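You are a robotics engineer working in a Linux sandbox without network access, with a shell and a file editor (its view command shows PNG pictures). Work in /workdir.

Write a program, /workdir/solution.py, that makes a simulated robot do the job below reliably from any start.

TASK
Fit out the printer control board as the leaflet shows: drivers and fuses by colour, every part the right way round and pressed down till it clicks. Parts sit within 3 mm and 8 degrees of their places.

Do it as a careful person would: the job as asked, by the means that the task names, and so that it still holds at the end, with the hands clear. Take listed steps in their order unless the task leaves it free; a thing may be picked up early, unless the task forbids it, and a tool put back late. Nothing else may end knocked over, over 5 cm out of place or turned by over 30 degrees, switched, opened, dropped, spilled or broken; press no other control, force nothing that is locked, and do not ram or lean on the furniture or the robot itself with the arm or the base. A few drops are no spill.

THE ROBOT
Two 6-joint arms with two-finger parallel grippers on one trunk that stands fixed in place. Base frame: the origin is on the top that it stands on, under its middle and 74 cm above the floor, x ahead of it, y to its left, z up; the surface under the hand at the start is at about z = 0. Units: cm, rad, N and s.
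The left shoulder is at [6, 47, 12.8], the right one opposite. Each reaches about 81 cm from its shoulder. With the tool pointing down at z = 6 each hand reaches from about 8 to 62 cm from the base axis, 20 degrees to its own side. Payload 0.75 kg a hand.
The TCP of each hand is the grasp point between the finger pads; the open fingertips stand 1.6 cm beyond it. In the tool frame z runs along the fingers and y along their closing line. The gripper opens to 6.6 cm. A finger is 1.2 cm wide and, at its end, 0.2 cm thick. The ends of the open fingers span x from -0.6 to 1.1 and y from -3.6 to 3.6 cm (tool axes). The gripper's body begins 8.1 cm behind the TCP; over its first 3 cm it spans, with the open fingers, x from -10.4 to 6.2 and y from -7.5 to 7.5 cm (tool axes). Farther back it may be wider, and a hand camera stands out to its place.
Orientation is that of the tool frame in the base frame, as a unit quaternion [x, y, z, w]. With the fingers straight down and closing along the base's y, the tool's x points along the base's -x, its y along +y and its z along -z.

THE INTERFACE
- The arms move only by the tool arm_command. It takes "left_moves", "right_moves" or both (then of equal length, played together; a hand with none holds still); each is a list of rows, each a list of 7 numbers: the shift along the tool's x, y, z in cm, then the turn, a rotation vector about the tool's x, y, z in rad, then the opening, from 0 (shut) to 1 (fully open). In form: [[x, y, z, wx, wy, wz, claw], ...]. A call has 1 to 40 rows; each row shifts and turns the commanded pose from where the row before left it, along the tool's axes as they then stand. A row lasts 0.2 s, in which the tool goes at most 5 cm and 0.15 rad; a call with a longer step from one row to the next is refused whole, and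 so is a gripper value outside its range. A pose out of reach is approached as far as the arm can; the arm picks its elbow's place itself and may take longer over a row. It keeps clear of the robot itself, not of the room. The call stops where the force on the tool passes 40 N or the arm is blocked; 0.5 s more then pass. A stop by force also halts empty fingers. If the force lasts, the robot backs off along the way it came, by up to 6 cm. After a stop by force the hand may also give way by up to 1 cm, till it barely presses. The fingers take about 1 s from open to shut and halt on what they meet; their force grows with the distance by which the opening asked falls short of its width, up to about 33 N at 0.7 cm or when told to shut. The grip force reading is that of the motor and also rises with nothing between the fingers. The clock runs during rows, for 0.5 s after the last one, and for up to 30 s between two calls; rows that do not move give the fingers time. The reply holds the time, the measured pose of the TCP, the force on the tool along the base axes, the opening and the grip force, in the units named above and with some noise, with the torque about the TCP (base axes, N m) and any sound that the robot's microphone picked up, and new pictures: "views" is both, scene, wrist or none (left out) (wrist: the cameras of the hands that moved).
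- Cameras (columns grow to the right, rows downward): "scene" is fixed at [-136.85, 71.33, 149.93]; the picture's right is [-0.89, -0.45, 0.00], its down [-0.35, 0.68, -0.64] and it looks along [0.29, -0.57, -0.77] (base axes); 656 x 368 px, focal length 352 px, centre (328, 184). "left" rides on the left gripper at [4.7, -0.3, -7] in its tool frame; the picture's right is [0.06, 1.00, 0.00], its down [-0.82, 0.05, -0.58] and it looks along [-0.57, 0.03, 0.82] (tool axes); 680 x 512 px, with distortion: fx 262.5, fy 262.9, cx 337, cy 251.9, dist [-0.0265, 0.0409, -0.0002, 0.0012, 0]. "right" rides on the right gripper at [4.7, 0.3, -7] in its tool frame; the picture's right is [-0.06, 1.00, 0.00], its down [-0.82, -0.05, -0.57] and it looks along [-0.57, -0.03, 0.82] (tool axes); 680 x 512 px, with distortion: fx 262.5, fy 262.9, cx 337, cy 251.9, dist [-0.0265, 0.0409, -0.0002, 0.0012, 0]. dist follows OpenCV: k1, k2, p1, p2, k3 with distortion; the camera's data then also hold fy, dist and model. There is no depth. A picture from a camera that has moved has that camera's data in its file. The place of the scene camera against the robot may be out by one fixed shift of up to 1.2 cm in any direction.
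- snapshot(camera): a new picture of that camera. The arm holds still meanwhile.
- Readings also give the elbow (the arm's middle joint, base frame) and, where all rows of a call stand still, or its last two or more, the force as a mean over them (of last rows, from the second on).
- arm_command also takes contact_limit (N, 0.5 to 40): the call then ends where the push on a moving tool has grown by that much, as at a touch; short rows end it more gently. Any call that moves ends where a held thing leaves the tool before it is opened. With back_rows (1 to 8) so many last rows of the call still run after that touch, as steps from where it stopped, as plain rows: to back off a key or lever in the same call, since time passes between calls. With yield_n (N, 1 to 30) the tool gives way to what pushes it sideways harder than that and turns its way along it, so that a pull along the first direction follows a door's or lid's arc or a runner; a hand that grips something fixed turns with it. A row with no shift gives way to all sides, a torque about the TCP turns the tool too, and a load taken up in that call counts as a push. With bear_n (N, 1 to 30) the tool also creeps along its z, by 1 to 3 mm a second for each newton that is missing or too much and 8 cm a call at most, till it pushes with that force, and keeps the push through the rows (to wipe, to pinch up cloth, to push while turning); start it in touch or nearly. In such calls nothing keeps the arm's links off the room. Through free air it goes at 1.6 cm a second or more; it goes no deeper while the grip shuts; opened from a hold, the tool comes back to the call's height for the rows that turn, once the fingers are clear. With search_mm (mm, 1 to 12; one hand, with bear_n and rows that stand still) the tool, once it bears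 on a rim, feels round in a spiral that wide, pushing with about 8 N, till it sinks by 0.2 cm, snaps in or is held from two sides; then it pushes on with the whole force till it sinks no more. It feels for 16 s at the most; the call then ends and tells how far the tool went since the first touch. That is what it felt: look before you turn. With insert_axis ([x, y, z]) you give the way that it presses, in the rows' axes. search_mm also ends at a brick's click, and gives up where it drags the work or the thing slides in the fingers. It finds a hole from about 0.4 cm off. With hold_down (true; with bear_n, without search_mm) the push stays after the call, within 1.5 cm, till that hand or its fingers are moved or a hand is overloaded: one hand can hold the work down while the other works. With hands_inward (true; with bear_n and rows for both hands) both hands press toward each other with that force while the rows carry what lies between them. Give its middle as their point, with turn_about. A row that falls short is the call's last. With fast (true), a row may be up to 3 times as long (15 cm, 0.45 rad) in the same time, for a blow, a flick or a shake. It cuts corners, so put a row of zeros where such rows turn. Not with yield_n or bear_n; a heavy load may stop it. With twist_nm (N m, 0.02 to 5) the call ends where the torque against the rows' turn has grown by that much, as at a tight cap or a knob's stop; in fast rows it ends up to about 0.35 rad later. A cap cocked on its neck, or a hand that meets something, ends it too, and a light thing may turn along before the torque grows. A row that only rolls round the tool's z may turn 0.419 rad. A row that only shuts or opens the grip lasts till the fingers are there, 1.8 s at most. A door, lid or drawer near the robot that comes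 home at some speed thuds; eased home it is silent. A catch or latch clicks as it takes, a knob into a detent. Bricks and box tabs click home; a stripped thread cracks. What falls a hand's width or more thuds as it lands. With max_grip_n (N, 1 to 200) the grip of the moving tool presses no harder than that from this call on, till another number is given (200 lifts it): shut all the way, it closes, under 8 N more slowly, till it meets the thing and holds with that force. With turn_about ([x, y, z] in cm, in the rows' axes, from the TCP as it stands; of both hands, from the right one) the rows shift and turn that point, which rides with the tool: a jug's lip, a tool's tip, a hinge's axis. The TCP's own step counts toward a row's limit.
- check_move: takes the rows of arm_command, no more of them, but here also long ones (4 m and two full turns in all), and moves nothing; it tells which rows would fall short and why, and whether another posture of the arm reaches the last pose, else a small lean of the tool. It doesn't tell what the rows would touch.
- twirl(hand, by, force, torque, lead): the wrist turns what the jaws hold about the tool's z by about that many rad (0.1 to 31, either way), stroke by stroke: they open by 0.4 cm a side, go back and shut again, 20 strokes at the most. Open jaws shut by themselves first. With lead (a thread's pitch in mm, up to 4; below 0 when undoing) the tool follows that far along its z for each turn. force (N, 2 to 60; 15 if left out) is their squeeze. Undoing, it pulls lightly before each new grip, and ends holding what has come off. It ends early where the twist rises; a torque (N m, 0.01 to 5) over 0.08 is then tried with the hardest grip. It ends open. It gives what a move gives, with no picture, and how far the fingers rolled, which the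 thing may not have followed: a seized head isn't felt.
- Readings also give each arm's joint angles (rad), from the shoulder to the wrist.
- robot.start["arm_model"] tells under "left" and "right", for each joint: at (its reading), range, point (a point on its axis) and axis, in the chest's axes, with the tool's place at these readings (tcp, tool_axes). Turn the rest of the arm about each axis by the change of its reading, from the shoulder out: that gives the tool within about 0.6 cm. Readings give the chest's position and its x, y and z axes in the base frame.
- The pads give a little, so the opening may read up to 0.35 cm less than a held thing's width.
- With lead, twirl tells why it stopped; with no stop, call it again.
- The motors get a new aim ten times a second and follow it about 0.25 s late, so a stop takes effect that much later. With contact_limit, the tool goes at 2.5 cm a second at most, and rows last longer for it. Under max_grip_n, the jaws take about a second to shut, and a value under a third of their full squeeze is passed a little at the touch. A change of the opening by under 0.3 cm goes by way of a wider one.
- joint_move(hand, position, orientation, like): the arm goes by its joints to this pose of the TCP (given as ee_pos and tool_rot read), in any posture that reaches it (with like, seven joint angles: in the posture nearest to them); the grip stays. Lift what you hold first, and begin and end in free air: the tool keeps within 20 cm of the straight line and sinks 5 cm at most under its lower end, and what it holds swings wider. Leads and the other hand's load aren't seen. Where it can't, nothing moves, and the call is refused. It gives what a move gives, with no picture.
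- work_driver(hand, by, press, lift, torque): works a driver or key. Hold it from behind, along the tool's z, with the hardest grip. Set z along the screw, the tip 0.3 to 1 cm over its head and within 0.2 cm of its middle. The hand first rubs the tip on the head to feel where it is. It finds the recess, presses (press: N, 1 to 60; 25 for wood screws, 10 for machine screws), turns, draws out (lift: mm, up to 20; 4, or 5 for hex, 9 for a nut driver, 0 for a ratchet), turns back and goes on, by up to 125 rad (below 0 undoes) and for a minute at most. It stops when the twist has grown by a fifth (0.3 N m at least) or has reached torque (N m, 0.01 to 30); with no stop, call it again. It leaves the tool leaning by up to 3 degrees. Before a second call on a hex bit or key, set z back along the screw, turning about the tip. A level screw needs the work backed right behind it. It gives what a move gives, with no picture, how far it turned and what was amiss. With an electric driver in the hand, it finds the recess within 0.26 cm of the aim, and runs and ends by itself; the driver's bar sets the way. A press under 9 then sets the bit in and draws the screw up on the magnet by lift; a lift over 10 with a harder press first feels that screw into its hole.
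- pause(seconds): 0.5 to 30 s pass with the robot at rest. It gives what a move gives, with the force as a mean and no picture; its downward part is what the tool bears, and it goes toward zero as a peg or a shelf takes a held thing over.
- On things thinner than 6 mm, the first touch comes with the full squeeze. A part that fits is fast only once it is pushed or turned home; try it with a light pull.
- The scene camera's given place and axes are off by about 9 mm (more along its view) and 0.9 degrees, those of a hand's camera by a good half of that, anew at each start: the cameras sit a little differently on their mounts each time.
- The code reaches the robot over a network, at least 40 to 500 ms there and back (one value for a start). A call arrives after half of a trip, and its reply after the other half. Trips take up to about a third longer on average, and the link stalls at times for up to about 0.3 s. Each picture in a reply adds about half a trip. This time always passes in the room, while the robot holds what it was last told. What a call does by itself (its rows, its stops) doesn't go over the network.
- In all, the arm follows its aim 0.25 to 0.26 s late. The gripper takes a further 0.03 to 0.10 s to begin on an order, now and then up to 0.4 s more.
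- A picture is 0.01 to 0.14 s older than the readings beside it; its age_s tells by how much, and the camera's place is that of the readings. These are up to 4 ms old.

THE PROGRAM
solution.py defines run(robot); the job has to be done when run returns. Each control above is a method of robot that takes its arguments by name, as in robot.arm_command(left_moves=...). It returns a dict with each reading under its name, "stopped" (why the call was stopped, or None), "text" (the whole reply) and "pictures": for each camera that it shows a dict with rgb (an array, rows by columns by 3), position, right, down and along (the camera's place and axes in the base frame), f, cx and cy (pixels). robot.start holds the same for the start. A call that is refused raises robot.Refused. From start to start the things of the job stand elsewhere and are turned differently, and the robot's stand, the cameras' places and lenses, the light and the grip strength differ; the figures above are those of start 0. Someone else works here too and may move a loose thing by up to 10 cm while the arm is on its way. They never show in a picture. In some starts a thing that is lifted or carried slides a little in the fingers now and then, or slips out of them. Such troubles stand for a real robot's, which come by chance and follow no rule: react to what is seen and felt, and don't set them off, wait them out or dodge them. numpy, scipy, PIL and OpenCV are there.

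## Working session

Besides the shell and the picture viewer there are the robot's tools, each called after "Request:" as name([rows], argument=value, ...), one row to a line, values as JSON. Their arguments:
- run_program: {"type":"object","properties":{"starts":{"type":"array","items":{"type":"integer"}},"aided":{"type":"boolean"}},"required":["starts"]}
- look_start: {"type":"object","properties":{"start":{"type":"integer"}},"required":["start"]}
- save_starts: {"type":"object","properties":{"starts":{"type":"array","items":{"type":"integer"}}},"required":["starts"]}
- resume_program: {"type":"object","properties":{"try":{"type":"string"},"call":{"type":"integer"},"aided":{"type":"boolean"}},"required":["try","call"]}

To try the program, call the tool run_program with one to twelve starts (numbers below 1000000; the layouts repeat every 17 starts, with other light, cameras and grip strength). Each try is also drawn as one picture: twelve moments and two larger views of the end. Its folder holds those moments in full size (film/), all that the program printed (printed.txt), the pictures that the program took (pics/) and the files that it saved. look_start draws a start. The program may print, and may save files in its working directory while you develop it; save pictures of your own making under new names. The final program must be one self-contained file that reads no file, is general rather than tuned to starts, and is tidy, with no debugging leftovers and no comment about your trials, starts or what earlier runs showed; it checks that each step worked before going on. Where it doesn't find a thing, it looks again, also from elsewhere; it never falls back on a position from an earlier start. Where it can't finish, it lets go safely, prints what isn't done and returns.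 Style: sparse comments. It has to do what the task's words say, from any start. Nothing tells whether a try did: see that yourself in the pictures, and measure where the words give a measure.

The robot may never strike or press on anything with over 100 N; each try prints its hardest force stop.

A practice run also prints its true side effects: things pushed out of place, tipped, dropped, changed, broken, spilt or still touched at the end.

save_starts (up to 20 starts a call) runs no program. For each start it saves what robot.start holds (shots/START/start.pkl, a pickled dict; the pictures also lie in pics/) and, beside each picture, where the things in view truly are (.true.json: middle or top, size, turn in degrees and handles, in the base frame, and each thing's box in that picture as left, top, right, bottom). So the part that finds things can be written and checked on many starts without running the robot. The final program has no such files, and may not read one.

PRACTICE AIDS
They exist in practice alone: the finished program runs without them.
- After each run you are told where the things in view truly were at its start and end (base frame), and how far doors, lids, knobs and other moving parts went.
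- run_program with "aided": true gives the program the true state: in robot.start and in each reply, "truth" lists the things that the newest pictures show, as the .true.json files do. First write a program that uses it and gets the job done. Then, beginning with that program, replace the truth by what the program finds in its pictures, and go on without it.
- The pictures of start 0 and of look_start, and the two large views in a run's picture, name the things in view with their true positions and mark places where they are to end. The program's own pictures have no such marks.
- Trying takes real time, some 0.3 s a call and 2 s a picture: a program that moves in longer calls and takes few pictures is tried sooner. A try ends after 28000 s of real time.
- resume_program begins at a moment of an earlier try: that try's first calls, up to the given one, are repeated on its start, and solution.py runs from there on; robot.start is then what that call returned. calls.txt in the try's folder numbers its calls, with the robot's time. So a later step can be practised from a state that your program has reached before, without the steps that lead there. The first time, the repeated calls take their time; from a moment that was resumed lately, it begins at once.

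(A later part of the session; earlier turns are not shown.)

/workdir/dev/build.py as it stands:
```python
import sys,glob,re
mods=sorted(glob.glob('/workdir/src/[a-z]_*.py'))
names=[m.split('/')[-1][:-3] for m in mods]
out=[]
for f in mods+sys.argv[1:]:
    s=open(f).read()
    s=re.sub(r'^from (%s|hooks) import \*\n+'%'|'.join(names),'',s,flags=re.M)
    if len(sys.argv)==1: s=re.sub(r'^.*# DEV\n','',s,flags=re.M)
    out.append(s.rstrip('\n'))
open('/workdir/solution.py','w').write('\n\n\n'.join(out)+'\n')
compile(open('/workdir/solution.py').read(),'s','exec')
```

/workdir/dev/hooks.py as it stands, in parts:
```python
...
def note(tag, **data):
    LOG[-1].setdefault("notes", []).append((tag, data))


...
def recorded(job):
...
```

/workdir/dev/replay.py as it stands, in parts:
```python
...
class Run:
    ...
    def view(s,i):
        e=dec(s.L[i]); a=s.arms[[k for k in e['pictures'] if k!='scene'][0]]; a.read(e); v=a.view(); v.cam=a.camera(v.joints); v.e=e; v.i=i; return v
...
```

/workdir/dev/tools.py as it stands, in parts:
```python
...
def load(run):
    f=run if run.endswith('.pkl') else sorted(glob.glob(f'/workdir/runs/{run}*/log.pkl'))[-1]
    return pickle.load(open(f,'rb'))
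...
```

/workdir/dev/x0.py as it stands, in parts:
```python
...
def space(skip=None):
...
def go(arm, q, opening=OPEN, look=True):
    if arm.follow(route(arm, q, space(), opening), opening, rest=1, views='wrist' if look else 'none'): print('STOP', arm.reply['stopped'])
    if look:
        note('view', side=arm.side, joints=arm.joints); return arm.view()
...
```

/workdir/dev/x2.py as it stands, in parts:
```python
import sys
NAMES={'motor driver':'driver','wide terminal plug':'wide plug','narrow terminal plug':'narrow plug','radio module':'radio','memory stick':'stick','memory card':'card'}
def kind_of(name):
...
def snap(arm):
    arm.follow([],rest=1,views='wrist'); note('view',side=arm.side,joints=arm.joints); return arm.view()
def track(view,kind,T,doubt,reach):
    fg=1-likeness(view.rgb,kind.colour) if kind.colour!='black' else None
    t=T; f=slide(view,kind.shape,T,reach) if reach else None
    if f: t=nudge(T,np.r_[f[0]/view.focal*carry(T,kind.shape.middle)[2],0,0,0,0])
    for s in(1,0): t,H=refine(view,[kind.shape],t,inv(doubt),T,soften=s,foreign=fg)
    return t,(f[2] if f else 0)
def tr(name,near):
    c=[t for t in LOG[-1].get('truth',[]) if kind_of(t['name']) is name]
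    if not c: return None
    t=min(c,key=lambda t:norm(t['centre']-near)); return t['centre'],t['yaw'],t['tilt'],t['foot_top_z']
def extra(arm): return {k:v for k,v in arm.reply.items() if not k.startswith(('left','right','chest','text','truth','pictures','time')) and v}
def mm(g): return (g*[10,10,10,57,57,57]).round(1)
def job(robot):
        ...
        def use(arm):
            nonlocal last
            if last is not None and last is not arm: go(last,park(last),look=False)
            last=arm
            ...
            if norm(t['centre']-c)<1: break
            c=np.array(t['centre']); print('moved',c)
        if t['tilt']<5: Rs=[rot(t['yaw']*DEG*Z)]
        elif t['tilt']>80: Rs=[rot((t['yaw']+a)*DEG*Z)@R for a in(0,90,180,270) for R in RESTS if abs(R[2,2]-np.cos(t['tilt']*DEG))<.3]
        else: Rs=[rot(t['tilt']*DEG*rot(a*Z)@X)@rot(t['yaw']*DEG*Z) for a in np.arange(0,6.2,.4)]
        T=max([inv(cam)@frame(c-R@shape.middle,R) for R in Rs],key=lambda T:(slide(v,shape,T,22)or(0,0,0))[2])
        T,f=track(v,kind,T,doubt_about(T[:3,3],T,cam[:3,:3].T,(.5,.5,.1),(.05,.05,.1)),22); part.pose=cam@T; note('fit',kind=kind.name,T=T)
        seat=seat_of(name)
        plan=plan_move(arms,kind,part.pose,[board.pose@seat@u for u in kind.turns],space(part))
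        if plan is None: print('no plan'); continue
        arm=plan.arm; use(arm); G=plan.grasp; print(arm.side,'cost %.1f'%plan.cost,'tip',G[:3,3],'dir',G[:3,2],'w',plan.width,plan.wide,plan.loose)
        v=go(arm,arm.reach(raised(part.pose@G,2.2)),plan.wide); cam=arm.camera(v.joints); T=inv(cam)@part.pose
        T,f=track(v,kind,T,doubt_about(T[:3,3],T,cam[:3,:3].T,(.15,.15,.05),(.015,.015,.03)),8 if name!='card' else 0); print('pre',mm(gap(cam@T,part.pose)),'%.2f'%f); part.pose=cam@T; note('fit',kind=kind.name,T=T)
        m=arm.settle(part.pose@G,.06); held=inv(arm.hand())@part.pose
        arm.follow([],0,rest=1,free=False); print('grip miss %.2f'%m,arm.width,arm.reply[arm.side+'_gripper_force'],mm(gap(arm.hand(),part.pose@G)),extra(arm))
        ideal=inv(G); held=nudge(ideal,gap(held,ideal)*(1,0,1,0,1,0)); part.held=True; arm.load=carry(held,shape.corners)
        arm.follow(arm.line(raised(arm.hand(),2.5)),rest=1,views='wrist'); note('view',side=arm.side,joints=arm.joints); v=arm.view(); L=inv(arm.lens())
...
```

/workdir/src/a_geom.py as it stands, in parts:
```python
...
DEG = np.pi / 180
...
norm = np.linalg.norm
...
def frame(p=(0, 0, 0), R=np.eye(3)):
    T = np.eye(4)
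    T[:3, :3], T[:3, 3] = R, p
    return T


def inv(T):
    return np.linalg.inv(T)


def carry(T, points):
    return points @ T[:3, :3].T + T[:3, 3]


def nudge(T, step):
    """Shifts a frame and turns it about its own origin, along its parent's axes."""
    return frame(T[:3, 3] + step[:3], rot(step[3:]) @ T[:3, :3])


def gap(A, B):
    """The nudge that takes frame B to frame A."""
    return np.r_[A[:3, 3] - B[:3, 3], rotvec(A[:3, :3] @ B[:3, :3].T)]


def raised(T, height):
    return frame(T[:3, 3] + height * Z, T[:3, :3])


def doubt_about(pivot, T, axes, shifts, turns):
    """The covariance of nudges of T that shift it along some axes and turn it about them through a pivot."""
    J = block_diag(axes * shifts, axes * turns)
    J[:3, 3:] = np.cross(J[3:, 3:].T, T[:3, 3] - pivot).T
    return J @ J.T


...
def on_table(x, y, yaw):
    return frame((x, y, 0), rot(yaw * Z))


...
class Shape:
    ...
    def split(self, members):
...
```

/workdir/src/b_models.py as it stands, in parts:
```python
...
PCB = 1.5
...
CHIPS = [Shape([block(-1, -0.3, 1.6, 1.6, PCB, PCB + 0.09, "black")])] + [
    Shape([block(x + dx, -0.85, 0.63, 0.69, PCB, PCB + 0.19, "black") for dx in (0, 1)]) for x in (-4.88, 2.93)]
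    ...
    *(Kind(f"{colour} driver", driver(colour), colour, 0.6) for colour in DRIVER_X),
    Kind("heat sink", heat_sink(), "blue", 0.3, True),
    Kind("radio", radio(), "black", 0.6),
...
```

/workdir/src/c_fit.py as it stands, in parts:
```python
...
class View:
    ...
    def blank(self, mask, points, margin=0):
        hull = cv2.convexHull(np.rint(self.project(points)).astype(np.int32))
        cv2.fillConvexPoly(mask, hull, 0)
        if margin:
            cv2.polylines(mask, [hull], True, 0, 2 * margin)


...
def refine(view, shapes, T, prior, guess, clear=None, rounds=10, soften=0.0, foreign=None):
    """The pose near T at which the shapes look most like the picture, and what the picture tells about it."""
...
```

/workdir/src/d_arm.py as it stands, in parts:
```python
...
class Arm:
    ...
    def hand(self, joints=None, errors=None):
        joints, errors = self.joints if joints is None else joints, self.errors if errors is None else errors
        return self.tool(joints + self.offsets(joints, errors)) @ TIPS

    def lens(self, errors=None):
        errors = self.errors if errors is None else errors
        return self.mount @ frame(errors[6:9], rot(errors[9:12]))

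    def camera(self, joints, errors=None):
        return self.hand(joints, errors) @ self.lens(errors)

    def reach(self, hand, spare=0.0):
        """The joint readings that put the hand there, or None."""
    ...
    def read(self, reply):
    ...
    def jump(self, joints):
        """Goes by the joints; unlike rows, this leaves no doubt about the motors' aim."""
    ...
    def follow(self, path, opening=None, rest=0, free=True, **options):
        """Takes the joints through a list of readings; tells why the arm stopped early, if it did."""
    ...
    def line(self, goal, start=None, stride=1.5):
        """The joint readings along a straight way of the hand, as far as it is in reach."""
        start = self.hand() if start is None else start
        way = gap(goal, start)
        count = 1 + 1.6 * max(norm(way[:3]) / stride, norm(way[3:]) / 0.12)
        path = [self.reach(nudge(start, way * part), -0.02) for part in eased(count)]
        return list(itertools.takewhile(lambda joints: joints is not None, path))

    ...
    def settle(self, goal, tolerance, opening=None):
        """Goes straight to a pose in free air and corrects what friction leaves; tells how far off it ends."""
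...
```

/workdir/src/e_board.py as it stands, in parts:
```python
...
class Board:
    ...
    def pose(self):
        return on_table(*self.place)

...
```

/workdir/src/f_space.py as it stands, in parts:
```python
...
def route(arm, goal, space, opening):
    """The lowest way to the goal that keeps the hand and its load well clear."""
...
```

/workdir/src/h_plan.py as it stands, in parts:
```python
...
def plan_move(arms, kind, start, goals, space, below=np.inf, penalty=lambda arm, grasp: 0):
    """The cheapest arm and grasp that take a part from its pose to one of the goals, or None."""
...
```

```bash
cd /workdir; ls start0/pics pics tmp | head -100; cat dev/calib.py dev/tools.py dev/mont.py; cat py; ls runs/012_start0; cat runs/012_start0/printed.txt
```

```text
pics:

start0/pics:
000_left.json
000_left.png
000_right.json
000_right.png
000_scene.json
000_scene.png

tmp:
a.png
a.py
b.png
g0.png
g12.png
g16.png
g4.png
g8.png
m.png
m0.png
m1.png
m2.png
top.txt
import sys; sys.path.insert(0,'/workdir/src')
from tools import *
from c_fit import *
cv2.setNumThreads(1)
def mkview(e,side=None,blur=1.0):
    side=side or e['side']
    return View(dict(e['pictures'][side],rgb=img(e,side)),blur)
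def resid(view,shape,T,window,clear=None):
    m=Match(view,shape,T,view.clear if clear is None else clear,window=window,foreign=getattr(view,'fg',None))
    x0,y0,x1,y1=window; r=np.zeros((y1-y0,x1-x0,3),np.float32); w=np.zeros(r.shape[:2],np.float32)
    if m.seen:
        r[m.pixels]=m.residual; w[m.pixels]=m.weight/m.noise
    return m,r,w
def pred(m,paints,behind): return m.cover[...,1:]@paints+m.cover[...,:1]*behind
def fit_geom(build,p,obs,iters=4,h=0.025,sig=0.3,pose_sig=None):
    """obs: list of [view,T(,clear)]; with pose_sig the poses are marginalised and updated"""
    p=np.array(p,float); p0=p.copy(); n=len(p)
    for it in range(iters):
        sh=build(p); var=[(build(p+h*d),build(p-h*d)) for d in np.eye(n)]
        H=np.eye(n)/sig**2; g=(p0-p)/sig**2; back=[]
        for o in obs:
            v,T=o[:2]; cl=o[2] if len(o)>2 else v.clear
            win=v.window(carry(T,sh.corners),8)
            if win is None: continue
            m,r,w=resid(v,sh,T,win,cl)
            if m.seen<.6: continue
            J=[]
            for a,b in var:
                ma,mb=Match(v,a,T,cl,window=win),Match(v,b,T,cl,window=win)
                J.append((pred(ma,m.paints,m.behind)-pred(mb,m.paints,m.behind)).ravel()/(2*h) if ma.seen and mb.seen else np.zeros(r.size))
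            if pose_sig is not None:
                for d in np.diag([h,h,3*h,h,h,h]):
                    ma,mb=Match(v,sh,nudge(T,d),cl,window=win),Match(v,sh,nudge(T,-d),cl,window=win)
                    J.append((pred(ma,m.paints,m.behind)-pred(mb,m.paints,m.behind)).ravel()/(2*d.sum()))
            J=np.array(J); W=J*np.repeat(w.ravel(),3)/12
            Hh,gg=W@J.T,W@r.ravel()
            if pose_sig is not None:
                C=np.linalg.inv(Hh[n:,n:]+np.diag(1/np.array(pose_sig)**2)); B=Hh[:n,n:]
                back.append((o,C,B,gg[n:])); Hh,gg=Hh[:n,:n]-B@C@B.T,gg[:n]-B@C@gg[n:]
            H+=Hh; g+=gg
        d=np.clip(np.linalg.solve(H,g)*1.2,-.06,.06); p+=d
        for o,C,B,gg in back: o[1]=nudge(o[1],C@(gg-B.T@d))
    return p,np.sqrt(np.diag(np.linalg.inv(H)))
def show(m,size=200):
    x0,y0,x1,y1=m.window
    a=m.view.rgb[y0:y1,x0:x1]; b=pred(m,m.paints,m.behind)
    s=size/max(a.shape[:2]); out=np.zeros((2*size,size,3),np.uint8)
    for k,i in enumerate((a,b)):
        i=cv2.resize(np.clip(i*1.4,0,255).astype(np.uint8)[::-1,::-1],None,fx=s,fy=s,interpolation=cv2.INTER_CUBIC)[:size,:size]
        out[k*size:k*size+i.shape[0],:i.shape[1]]=i
    return out
def overlay(view,items,scale=2,crop=None,gain=1.2):
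    im=np.clip(view.rgb*gain,0,255); im[view.clear==0]*=.6
    im=cv2.resize(im.astype(np.uint8),None,fx=scale,fy=scale,interpolation=cv2.INTER_CUBIC)
    for s,T in items:
        eye=-T[:3,3]@T[:3,:3]
        if carry(T,s.corners)[:,2].min()<1: continue
        for q in s.quads[s.normals@eye>s.offsets]:
            cv2.polylines(im,[np.rint(((view.project(carry(T,q))+.5)*scale-.5)*16).astype(np.int32)],True,(255,0,255),1,cv2.LINE_AA,4)
    if crop: im=im[int(crop[1]*scale):int(crop[3]*scale),int(crop[0]*scale):int(crop[2]*scale)]
    return im
import sys,pickle,glob,cv2,numpy as np
sys.path.insert(0,'/workdir/dev')
from mont import mont
def load(run):
    f=run if run.endswith('.pkl') else sorted(glob.glob(f'/workdir/runs/{run}*/log.pkl'))[-1]
    return pickle.load(open(f,'rb'))
def img(e,side=None):
    p=e['pictures'][side or e['side']]['rgb']
    return p if p.ndim==3 else cv2.imdecode(p,1)[...,::-1].copy()
from scipy.spatial.transform import Rotation as Rot
np.set_printoptions(precision=3, suppress=True, linewidth=170)
def camof(e,side=None):
    p=e['pictures'][side or e['side']]
    K=np.array([[p['f'],0,p['cx']],[0,p['fy'],p['cy']],[0,0,1.]])
    T=np.eye(4); T[:3,:3]=Rot.from_matrix(np.array([p['right'],p['down'],p['along']]).T).as_matrix(); T[:3,3]=p['position']
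    return K,np.array(p['dist'],float),T
def proj(P,K,D,T):
    X=(P-T[:3,3])@T[:3,:3]; z=np.maximum(X[...,2],1e-3); x,y=X[...,0]/z,X[...,1]/z
    r=x*x+y*y; g=1+D[0]*r+D[1]*r*r+D[4]*r**3
    return np.stack([K[0,0]*(x*g+2*D[2]*x*y+D[3]*(r+2*x*x))+K[0,2],K[1,1]*(y*g+D[2]*(r+2*y*y)+2*D[3]*x*y)+K[1,2]],-1)
def vec2T(v):
    T=np.eye(4); T[:3,:3]=Rot.from_rotvec(v[3:]).as_matrix(); T[:3,3]=v[:3]; return T
def T2vec(T): return np.r_[T[:3,3],Rot.from_matrix(T[:3,:3]).as_rotvec()]
import sys
from PIL import Image
def mont(files,out,cols=2,scale=1.0,rot=True):
    ims=[Image.open(f).convert('RGB') if isinstance(f,str) else Image.fromarray(f) for f in files]
    if rot: ims=[i.rotate(180) for i in ims]
    ims=[i.resize((int(i.width*scale),int(i.height*scale)),Image.LANCZOS) for i in ims]
    w=max(i.width for i in ims);h=max(i.height for i in ims)
    W=Image.new('RGB',(w*cols,h*((len(ims)+cols-1)//cols)))
    for k,i in enumerate(ims): W.paste(i,((k%cols)*w,(k//cols)*h))
    W.save(out)
if __name__=='__main__':
    mont(sys.argv[4:],sys.argv[1],int(sys.argv[2]),float(sys.argv[3]))
#!/bin/bash
export OPENBLAS_NUM_THREADS=1 PYTHONDONTWRITEBYTECODE=1 PYTHONPATH=/workdir/dev:/workdir/src:$PYTHONPATH
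exec python "$@"
calls.txt
film
film.png
log.pkl
pics
printed.txt
solution.py
board [ 29.12  -8.46 -89.79] 7 [0.9 0.9 0.7 0.7 0.9 0.9 0.9 0.5 0.7 0.9 0.8 0.6 0.8 0.6]
== purple driver [31.4, 22.4, 0.6] 0
left cost 2.8 tip [0.   0.   0.56] dir [ 0.  0. -1.] w 1.54 2.64 2.34
pre [ 0.1 -0.2  0.2  0.3 -0.1 -0.2] 0.49
grip miss 0.13 1.46 32.5 [ 0.5 -0.5 -2.2 -0.1 -0.4  0.4] {}
inhand [ 1.6 -0.2  0.2  0.8  7.2 -0.8] 1.46 {} ([31.4, 22.3, 3.1], 54.0, 0, [2.5, 3.6])
hover [-0.1  0.  -0.6 -0.  -7.1  0.4] {}
board [ 0.5  0.2  0.1 -0.   0.4 -0.1]
above [ 0.4  0.4  7.3 -0.  -0.6  0.2] [ 12.4 -22.3  -1.8] 1.46 {}
down [ 0.2  0.1  2.2  0.  -0.2  0.1] [-2.2  4.3  8. ] 1.47 {}
bear8 [ 0.4 -0.4  2.2 -0.1 -0.2  0.1] [ 1.  -3.3 13.6] 1.47 {}
bear16 [ 0.5 -0.4  2.2 -0.3 -0.3  0.2] [ 0.6 -1.5 20.3] 1.47 {}
bear25 [ 0.4 -0.4  2.3 -0.6 -0.5  0.2] [-2.7  3.2 28.4] 1.49 {}

open [ 0.5 -5.2  3.  -1.6 -0.9  0.2] [-6.   9.6 22.1] 2.44 {}
end [-0.3 -0.6  1.4 -1.4  1.9  0.3] ([32.1, -1.0, 2.2], -90.0, 0, [1.6, 2.7]) [32.55 -0.93  2.04]
== sink purple [8.5, 5.9, 0.8] 0
left cost 2.6 tip [ 0.   -0.07  0.54] dir [ 0.   -0.26 -0.97] w 1.91 3.01 2.71
pre [ 0.2 -0.3  0.6  0.2 -0.8  0. ] 0.61
grip miss 0.06 1.81 33.2 [-0.2 -0.3 -0.9 -0.  -0.1  0.3] {}
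inhand [-0.2 -0.  -0.5  0.3 -0.4 -0.1] 1.81 {} ([8.4, 6.1, 3.3], -96.0, 0, [2.5, 4.1])
hover [-0.1  0.1 -0.1 -0.3 -1.  -0.6] {}
board [-0.2  0.5  0.8  0.4 -0.7  0.4]
above [ 0.  -0.6  3.   0.5 -1.5  0.1] [0.6 0.3 2.7] 1.81 {}
down [ 0.5 -0.5  0.5 -0.  -0.3 -0.1] [ 2.3 -7.6  4.7] 1.81 {'heard': 'snap'}
bear8 [ 1.  -1.  -0.7 -0.3 -0.4 -0.1] [-2.8  0.  13.9] 1.81 {}
bear16 [ 1.3 -1.3 -0.9 -0.4 -0.4 -0.2] [-7.3  8.3 20.2] 1.81 {}
bear25 [ 1.9 -1.8 -1.1 -0.6 -0.6 -0.2] [-7.8  8.  28.6] 1.82 {}

open [  4.   -2.8 -11.9  -0.5  -0.6  -0.4] [-4.7  6.8 14.4] 2.9 {}
end [ 0.2 -0.5  1.  -0.9  2.7 -0.7] ([32.1, -1.0, 3.2], 90.0, 0, [2.4, 4.0]) [32.46 -0.89  3.14]
== stick [26.0, 11.4, 2.9] 0
left cost 2.2 tip [0.   0.   3.53] dir [ 0.  0. -1.] w 0.81 1.9100000000000001 1.61
pre [-0.2 -0.1  0.1 -0.6  0.7 -0.9] 0.68
grip miss 0.12 0.74 32.3 [ 0.4  0.9  0.2  0.3  0.2 -0.4] {}
inhand [ 0.5  0.6  0.2 -1.   0.7 -0.2] 0.74 {} ([26.2, 11.4, 5.4], -97.0, 1, [3.2, 7.7])
hover [ 0.   0.4 -0.1 -0.5 -0.8 -0.4] {}
board [ 0.4  0.4 -0.4 -0.  -0.6  0.1]
above [ 2.1 -1.1 13.6  0.3 -0.5 -0.1] [ 1.8 -3.   4.1] 0.74 {}
down [ 1.3 -0.9 11.2 -0.6 -0.5  0.1] [ 3.4 -8.3 18.8] 0.74 {}
bear8 [ 0.3 -0.2  7.2 -0.3 -0.2  0.1] [ 0.9 -3.8  9.4] 0.74 {}
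bear16 [ 0.5 -0.4  1.5 -0.6 -0.4  0.1] [ 2.4 -4.8 20.4] 0.74 {'heard': 'snap'}
bear25 [ 0.8 -2.4  1.  -1.3 -0.6  0.1] [ 1.4 -2.8 28.4] 0.75 {}

open [  0.6   1.5 -21.   -0.1   0.4   0.1] [ 1.4 -2.7  4.7] 1.64 {}
end [-1.4  0.9  5.5 -2.6  2.   1.6] ([28.4, -0.9, 3.7], -90.0, 2, [1.5, 6.0]) [28.91 -0.82  3.69]
== card [26.6, 16.8, 2.2] 0
right cost 4.0 tip [-0.21  0.    2.22] dir [-0.5   0.   -0.87] w 0.2 1.3 1.0
pre [-1.3  3.2 -0.2  1.   2.5 -1.7] 0.00
grip miss 0.94 0.01 23.2 [  1.2  -6.4 -18.2  -0.9   1.5   0.6] {}
inhand [ -6.1   0.1  -0.5   0.4 -13.8  -0.6] 0.01 {} ([27.2, 16.6, 2.2], -97.0, 1, [0.6, 3.8])
hover [ 0.   0.1  0.   0.4 -0.3 -0.3] {}
board [-0.3  0.2 -0.2  0.2  0.  -0.1]
above [-0.9 -1.  13.8 -0.   0.5  0.1] [-0.9 -0.5 -4.7] 0.01 {}
down [-0.2  1.1  7.2  0.3  0.2  0.5] [ -7.3 -12.7  33.6] 0.01 {}
bear8 [-0.2  1.1  7.2  0.3  0.2  0.5] [-1.8 -4.4 15.1] 0.01 {}
bear16 [-0.2  1.1  7.2  0.3  0.2  0.5] [-3.  -4.6 21.6] 0.01 {}
bear25 [-0.2  1.1  7.2  0.4  0.2  0.5] [ -7.2 -10.4  29.1] 0.01 {}
, 1.0]]
open [-0.2  1.2  7.3  0.4  0.   1. ] [2.4 3.1 0.4] 0.01 {}
end [ 0.3  2.8  2.7  2.3  0.4 -7.7] ([27.2, 16.6, 2.2], -97.0, 1, [0.6, 3.8]) [ 29.12 -15.44   3.08]
== blue fuse [27.0, -15.3, 1.7] 0
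STOP stopped in row 6 (right hand): the arm was blocked (hand on something outside); the commanded pose is now the measured one
right cost 2.4 tip [0.   0.   1.04] dir [ 0.  0. -1.] w 0.48 1.18 1.28
STOP stopped in row 7 (right hand): the arm was blocked (hand on something outside); the commanded pose is now the measured one
pre [ 0.  0.  0.  0. -0. -0.] 0.00
grip miss 2.72 0.01 0.1 [ 21.8 -11.2   5.8   4.2   2.  -33.4] {'stops so far': '5, the hardest at 45 N'}
inhand [ 0.  0.  0. -0.  0. -0.] 0.01 {'stopped': 'stopped in row 4 (right hand): the force on the tool passed its limit at 51 N (the readings are from after the stop); the commanded pose is now the measured one', 'stops so far': '6, the hardest at 51 N', 'stopped in row 4 (right hand)': 'the force on the tool passed its limit at 51 N (the readings are from after the stop); the commanded pose is now the measured one'} ([27.0, -15.3, 1.7], -154.0, 0, [0.7, 2.6])
lost
calls 119 pics 46 real 366 cpu 14
```

View /workdir/start0/pics/000_left.png

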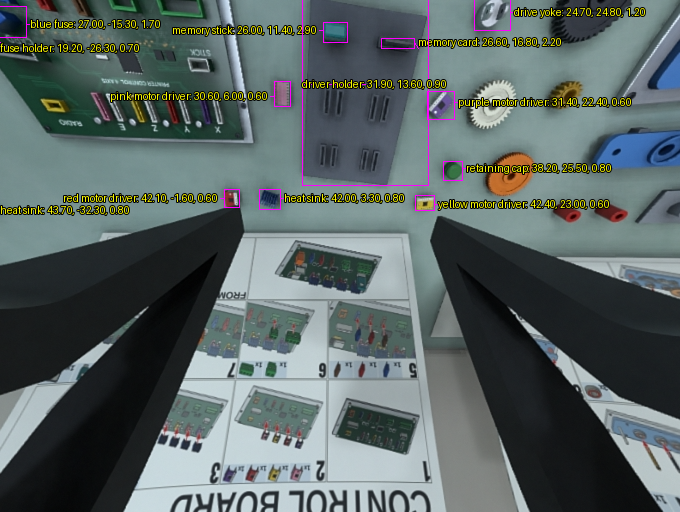

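View /workdir/start0/pics/000_right.png

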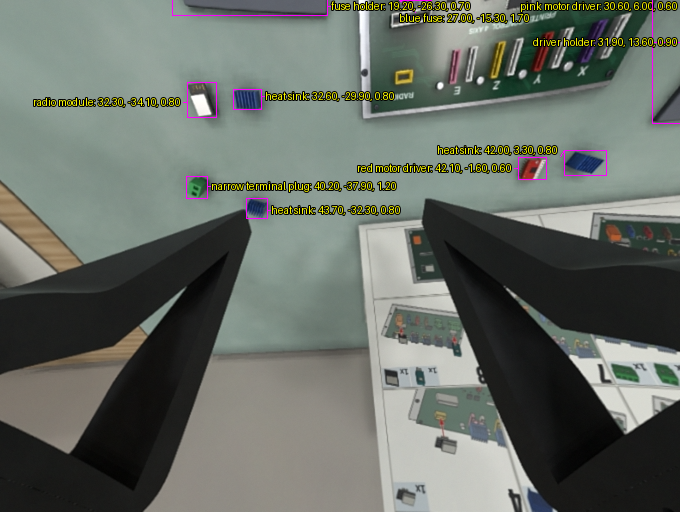

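```bash
cd /workdir; cat > tmp/a.py <<'E'
import pickle,numpy as np
from a_geom import *
L=pickle.load(open('data/layouts.pkl','rb'))
print(L[0][0]); print([t['name'] for t in L[0]])
for k in sorted(L):
    ts=L[k]; b=[t for t in ts if 'board' in t['name'] and 'size' in t and 'leaf' not in t['name']][0]
    B=on_table(*b['centre'][:2],b['yaw']*DEG)
    out=[];n=0
    for t in ts:
        if any(w in t['name'] for w in('motor driver','fuse','plug','relay','radio','heat sink','memory')) and 'holder' not in t['name']:
            n+=1
            p=carry(inv(B),np.array(t['centre']))
            if t['foot_top_z'][0]>.1 and 'memory' not in t['name'] or (t['tilt']>5 and 'fuse' not in t['name']):
                out.append('%s%s t%d z%.1f-%.1f'%(t['name'].replace('motor driver','D').replace('terminal ','').replace(' module',''), '(B %.1f,%.1f)'%tuple(p[:2]) if abs(p[0])<12 and abs(p[1])<8 else '',t['tilt'],*t['foot_top_z']))
    print(k,n,'; '.join(out))
E
./py tmp/a.py; grep -A12 "== radio" runs/012_start12/printed.txt
```

```text
{'name': 'purple motor driver', 'centre': [31.4, 22.4, 0.6], 'size': [1.6, 2.0, 1.1], 'yaw': 54.0, 'tilt': 0, 'foot_top_z': [0.0, 1.1], 'box': [427, 91, 454, 119]}
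['purple motor driver', 'red motor driver', 'yellow motor driver', 'pink motor driver', 'blue fuse', 'narrow terminal plug', 'radio module', 'memory card', 'memory stick', 'heat sink', 'heat sink', 'heat sink', 'driver holder', 'fuse holder', 'retaining cap', 'drive yoke', 'idler gear', 'spur gear', 'leaflet', 'wide terminal plug', 'heat sink', 'large gear', 'red fuse', 'relay', 'new tyre', 'bearing bridge', 'brown fuse', 'small gear', 'shaft holder']
== radio [24.3, -7.6, 1.5] 1
right cost 5.7 tip [-0.25  0.    0.89] dir [-0.13  0.   -0.99] w 1.57 2.67 2.37
pre [ 0.  -0.1  0.8  1.5  1.   1.6] 0.47
grip miss 0.12 1.48 32.8 [-0.9  0.5  0.2  0.5  0.4  0.1] {'stops so far': '1, the hardest at 46 N'}
inhand [-3.   0.2  6.4  1.5 -9.   0.7] 0.0 {'stopped': 'stopped in row 4 (right hand): the held thing left the tool; the commanded pose is now the measured one', 'stops so far': '1, the hardest at 46 N', 'stopped in row 4 (right hand)': 'the held thing left the tool; the commanded pose is now the measured one'} ([24.3, -7.7, 1.5], -55.0, 1, [0.8, 2.3])
lost
== blue fuse [12.1, -11.4, 0.3] 90
no plan
== relay [14.9, -17.3, 0.8] 90
right cost 6.3 tip [0.   0.06 1.76] dir [ 0.    0.79 -0.61] w 1.54 2.64 2.34
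pre [  1.3   5.7  -5.    2.3  -2.2 -11. ] 0.43
grip miss 0.27 1.91 32.5 [ 2.1 -0.5  3.7 -1.3  2.5  1.3] {'stops so far': '2, the hardest at 47 N'}
inhand [-3.9  0.9  3.7  1.9  6.4  3.2] 1.91 {'stops so far': '2, the hardest at 47 N'} ([14.8, -17.3, 1.0], 2.0, 88, [0.0, 1.9])Traceback (most recent call last):
  File "/workdir/tmp/a.py", line 6, in <module>
    ts=L[k]; b=[t for t in ts if 'board' in t['name'] and 'size' in t and 'leaf' not in t['name']][0]
               ~~~~~~~~~~~~~~~~~~~~~~~~~~~~~~~~~~~~~~~~~~~~~~~~~~~~~~~~~~~~~~~~~~~~~~~~~~~~~~~~~~~^^^
IndexError: list index out of range
```

```bash
cd /workdir; cat > tmp/a.py <<'E'
import pickle,numpy as np
from a_geom import *
L=pickle.load(open('data/layouts.pkl','rb'))
for k in sorted(L):
    ts=L[k]
    out=[];n=0
    for t in ts:
        if any(w in t['name'] for w in('motor driver','fuse','plug','relay','radio','heat sink','memory')) and 'holder' not in t['name']:
            n+=1
            if t['foot_top_z'][0]>.1 and 'memory' not in t['name'] or (t['tilt']>5 and ('fuse' not in t['name'] or t['tilt']!=90)):
                out.append('%s%s t%d z%.1f-%.1f'%(t['name'].replace('motor driver','D').replace('terminal ','').replace(' module',''), '(%.0f,%.0f)'%tuple(t['centre'][:2]),t['tilt'],*t['foot_top_z']))
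    print(k,n,'; '.join(out))
E
./py tmp/a.py; ls runs/012_start12/film; cat runs/012_start12/calls.txt | sed -n 40,75p | cut -c1-150
```

```text
0 17 pink D(31,6) t180 z0.0-1.1; blue fuse(27,-15) t0 z0.7-2.6; red fuse(12,-21) t90 z0.6-1.1; brown fuse(11,-24) t108 z0.0-1.1
1 17 purple D(30,22) t0 z0.6-1.7; red D(39,16) t28 z-0.1-1.7; yellow D(38,24) t0 z0.6-1.7; narrow plug(33,-31) t90 z0.0-1.3; relay(33,-10) t90 z0.0-1.6; pink D(21,7) t0 z0.8-1.9
2 17 pink D(26,14) t0 z0.6-1.7; brown fuse(25,-17) t90 z0.6-1.1; blue fuse(25,-1) t0 z0.7-2.6
3 16 red D(29,10) t0 z0.6-1.7; yellow D(33,17) t31 z-0.1-2.1; wide plug(32,-5) t14 z-0.1-3.0; narrow plug(13,-4) t90 z0.0-1.5
4 17 pink D(31,14) t0 z0.6-1.7
5 17 purple D(26,18) t0 z0.6-1.7; blue fuse(27,-10) t0 z0.7-2.6; relay(23,-6) t1 z0.7-3.6; radio(29,1) t1 z0.7-2.3
6 17 purple D(34,7) t0 z0.6-1.7; yellow D(38,12) t0 z0.6-1.7; pink D(30,3) t23 z0.0-1.6; radio(31,-21) t42 z-0.6-2.2
7 17 purple D(18,21) t0 z0.6-1.7; red D(24,14) t34 z-0.1-2.0; blue fuse(20,-8) t0 z0.7-2.6; pink D(14,16) t0 z0.6-1.7
8 17 brown fuse(27,-3) t0 z0.7-2.6
9 17 purple D(28,16) t0 z0.6-1.7; red D(32,11) t0 z0.6-1.7
10 17 yellow D(34,20) t0 z0.6-1.7; pink D(26,16) t0 z0.6-1.7; blue fuse(20,-26) t107 z0.6-1.7
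11 17 purple D(26,17) t0 z0.6-1.7; pink D(26,12) t0 z0.6-1.7; wide plug(31,-18) t90 z0.0-1.3; brown fuse(19,-28) t1 z0.6-2.5
12 17 purple D(28,21) t0 z0.6-1.7; yellow D(35,15) t27 z-0.1-1.8; pink D(20,14) t180 z0.0-1.1; radio(24,-8) t1 z0.8-2.3; relay(15,-17) t90 z0.0-1.6
13 17 radio(21,-22) t4 z0.5-2.2
14 17 yellow D(23,24) t1 z0.7-1.8; brown fuse(23,-23) t90 z0.6-1.1; pink D(21,10) t180 z0.0-1.1; purple D(17,20) t0 z0.6-1.7
15 17 purple D(32,16) t0 z0.6-1.7; brown fuse(29,-13) t0 z0.7-2.6; red fuse(27,-26) t90 z0.6-1.1; blue fuse(24,-11) t0 z0.7-2.6
16 17 red D(32,14) t0 z0.6-1.7; yellow D(35,18) t34 z-0.1-2.0; blue fuse(22,-22) t76 z-0.2-1.5; narrow plug(36,-26) t0 z0.6-2.9; relay(22,-14) t2 z0.6-3.6
00_0s.png
01_12s.png
02_34s.png
03_47s.png
04_57s.png
05_75s.png
06_101s.png
07_114s.png
08_129s.png
09_146s.png
10_174s.png
11_193s.png
40 114.2 s arm_command
41 116.0 s arm_command
42 117.8 s arm_command
43 119.6 s arm_command
44 120.8 s arm_command
45 122.4 s arm_command
46 123.5 s joint_move
47 124.4 s arm_command
48 128.5 s arm_command
49 132.2 s arm_command
50 137.7 s arm_command
51 139.5 s arm_command
52 140.7 s arm_command
53 142.0 s arm_command
54 143.2 s arm_command
55 144.4 s arm_command
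56 145.8 s arm_command
57 147.7 s arm_command
58 152.1 s arm_command
59 154.7 s arm_command
60 158.6 s arm_command
61 160.5 s arm_command
62 161.7 s arm_command
63 162.9 s arm_command
64 164.2 s arm_command
65 165.4 s arm_command
66 166.4 s arm_command
67 173.9 s arm_command
68 175.4 s arm_command
69 176.7 s arm_command
70 177.9 s arm_command
71 179.2 s arm_command
72 180.4 s arm_command
73 182.2 s arm_command
74 184.0 s arm_command
75 185.8 s arm_command
```

```bash
cd /workdir; cat > tmp/mk.py <<'E'
s=open('dev/x2.py').read()
a=s.index("        plan=plan_move(")
head=s[:a]
tail='''        sunk=t['foot_top_z'][0]>.55 and abs(carry(inv(board.pose),c)[:2]/(10.5,6.7)).max()<1
        plan=plan_move(arms,kind,part.pose,[board.pose@seat@u for u in kind.turns],space(part),penalty=lambda a,g:9*(sunk and (g[2,2]>-.99 or name=='radio' and abs(g[0,1])>.5)))
        if plan is None: print('no plan'); continue
        arm=plan.arm; use(arm); G=plan.grasp.copy()
        if 'driver' in name: G[2,3]=max(G[2,3],.68)
        print(arm.side,'cost %.1f'%plan.cost,'tip',G[:3,3],'dir',G[:3,2],'w',plan.width,'at',carry(inv(board.pose),part.pose[:3,3]))
        v=go(arm,arm.reach(raised(part.pose@G,2.2)),plan.wide); cam=arm.camera(v.joints); T=inv(cam)@part.pose
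        T,f=track(v,kind,T,doubt_about(T[:3,3],T,cam[:3,:3].T,(.15,.15,.05),(.005,.005,.03)),8 if name!='card' else 0); part.pose=cam@T; note('fit',kind=kind.name,T=T)
        u=tr(kind,c)
        if u and norm(u[0]-c)>1: print('moved',u); continue
        tgt=part.pose@G
        if sunk and name in('radio','pink driver'):
            tgt[2,3]=PCB-.05 if n!=5 else part.pose[2,3]+1.05
            if n==5: plan.width=1.28
        m=arm.settle(tgt,.06)
        arm.follow([],0,rest=1,free=False); held=inv(arm.hand())@part.pose; print('grip miss %.2f'%m,arm.width,mm(gap(arm.hand(),tgt)),arm.force)
        ideal=inv(G); held=nudge(ideal,gap(held,ideal)*(1,0,1,0,1,0)); part.held=True; arm.load=carry(held,shape.corners)
        if sunk:
            h0=arm.hand(); out=[]
            for k in range(1,14):
                st=arm.follow([arm.reach(raised(h0,.25*k))],free=False); dz=arm.hand()[2,3]-h0[2,3]
                out.append('%.1f/%.0f/%.2f'%(dz*10,arm.force[2],arm.width))
                if st or dz>1: break
            print('pull',*out,st); arm.jump(arm.reach(raised(h0,2.5))); v=snap(arm)
        else:
            arm.follow(arm.line(raised(arm.hand(),2.5)),rest=1,views='wrist'); note('view',side=arm.side,joints=arm.joints); v=arm.view()
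        L=inv(arm.lens()); note('held',kind=kind.name,T=L@held)
        print('inhand',arm.width,tr(kind,arm.hand()[:3,3]))
        if arm.width<plan.width-.4: print('lost'); part.done=True; part.held=False; continue
        turn=inv(board.pose)@plan.goal
        q=arm.reach(raised(plan.goal,kind.depth+1.6)@inv(held))
        arm.follow(route(arm,q,space(),0)+arm.line(raised(plan.goal,kind.depth+.6)@inv(held),arm.hand(q)),rest=1,views='wrist'); note('view',side=arm.side,joints=arm.joints); v=arm.view(); note('held',kind=kind.name,T=L@held)
        v.blank(v.clear,carry(L@held,shape.corners),3); cam=arm.camera(v.joints); T=inv(cam)@board.pose
        T,H=refine(v,[*board.shapes.values(),*CHIPS],T,inv(doubt_about(L[:3,3],T,np.eye(3),.15,.006)),T); goal=cam@T@turn; note('board',T=T)
        def state(tag): print(tag,mm(gap(arm.hand()@held,goal)),arm.force,arm.width,arm.reply.get('heard'),arm.reply['stopped'])
        def to(h,off=0): return frame(arm.hand()[:3,3]+goal[:3,3]+h*Z+off-(arm.hand()@held)[:3,3],arm.hand()[:3,:3])
        state('hover')
        off=np.array([.25,.2,0])*(name in('relay','wide plug','red driver'))
        arm.follow(arm.line(to(kind.depth-.3,off),stride=.4),rest=1,free=False); state('down')
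        t0=arm.reply['time_s']
        arm.follow([],rest=3,free=False,bear_n=18,search_mm=5,insert_axis=(-arm.hand()[2,:3]).tolist()); state('search'); print(arm.reply['time_s']-t0,arm.reply['text'].split('chest axes')[1].split(']]')[1].strip()[:300])
        try: arm.jump(arm.joints); state('jump')
        except robot.Refused as e: print('refused',e)
        arm.follow([],plan.loose,rest=1,free=False); state('open')
        arm.follow(arm.line(raised(arm.hand(),3)),rest=1,views='wrist'); note('view',side=arm.side,joints=arm.joints); print('end',tr(kind,goal[:3,3]),carry(goal,shape.middle))
        part.held=False; part.done=True; part.pose=plan.goal; arm.load=np.zeros((0,3)); board.shapes.pop(name,None)
TODO={1:['pink driver','wide plug'],5:['blue fuse','relay','radio'],2:['blue fuse','red driver','red fuse'],12:['radio','red driver']}
run = recorded(job)
'''
open('dev/x3.py','w').write(head+tail)
E
./py tmp/mk.py; ./py dev/build.py dev/hooks.py dev/x0.py dev/x3.py
```

```text
(no output)
```

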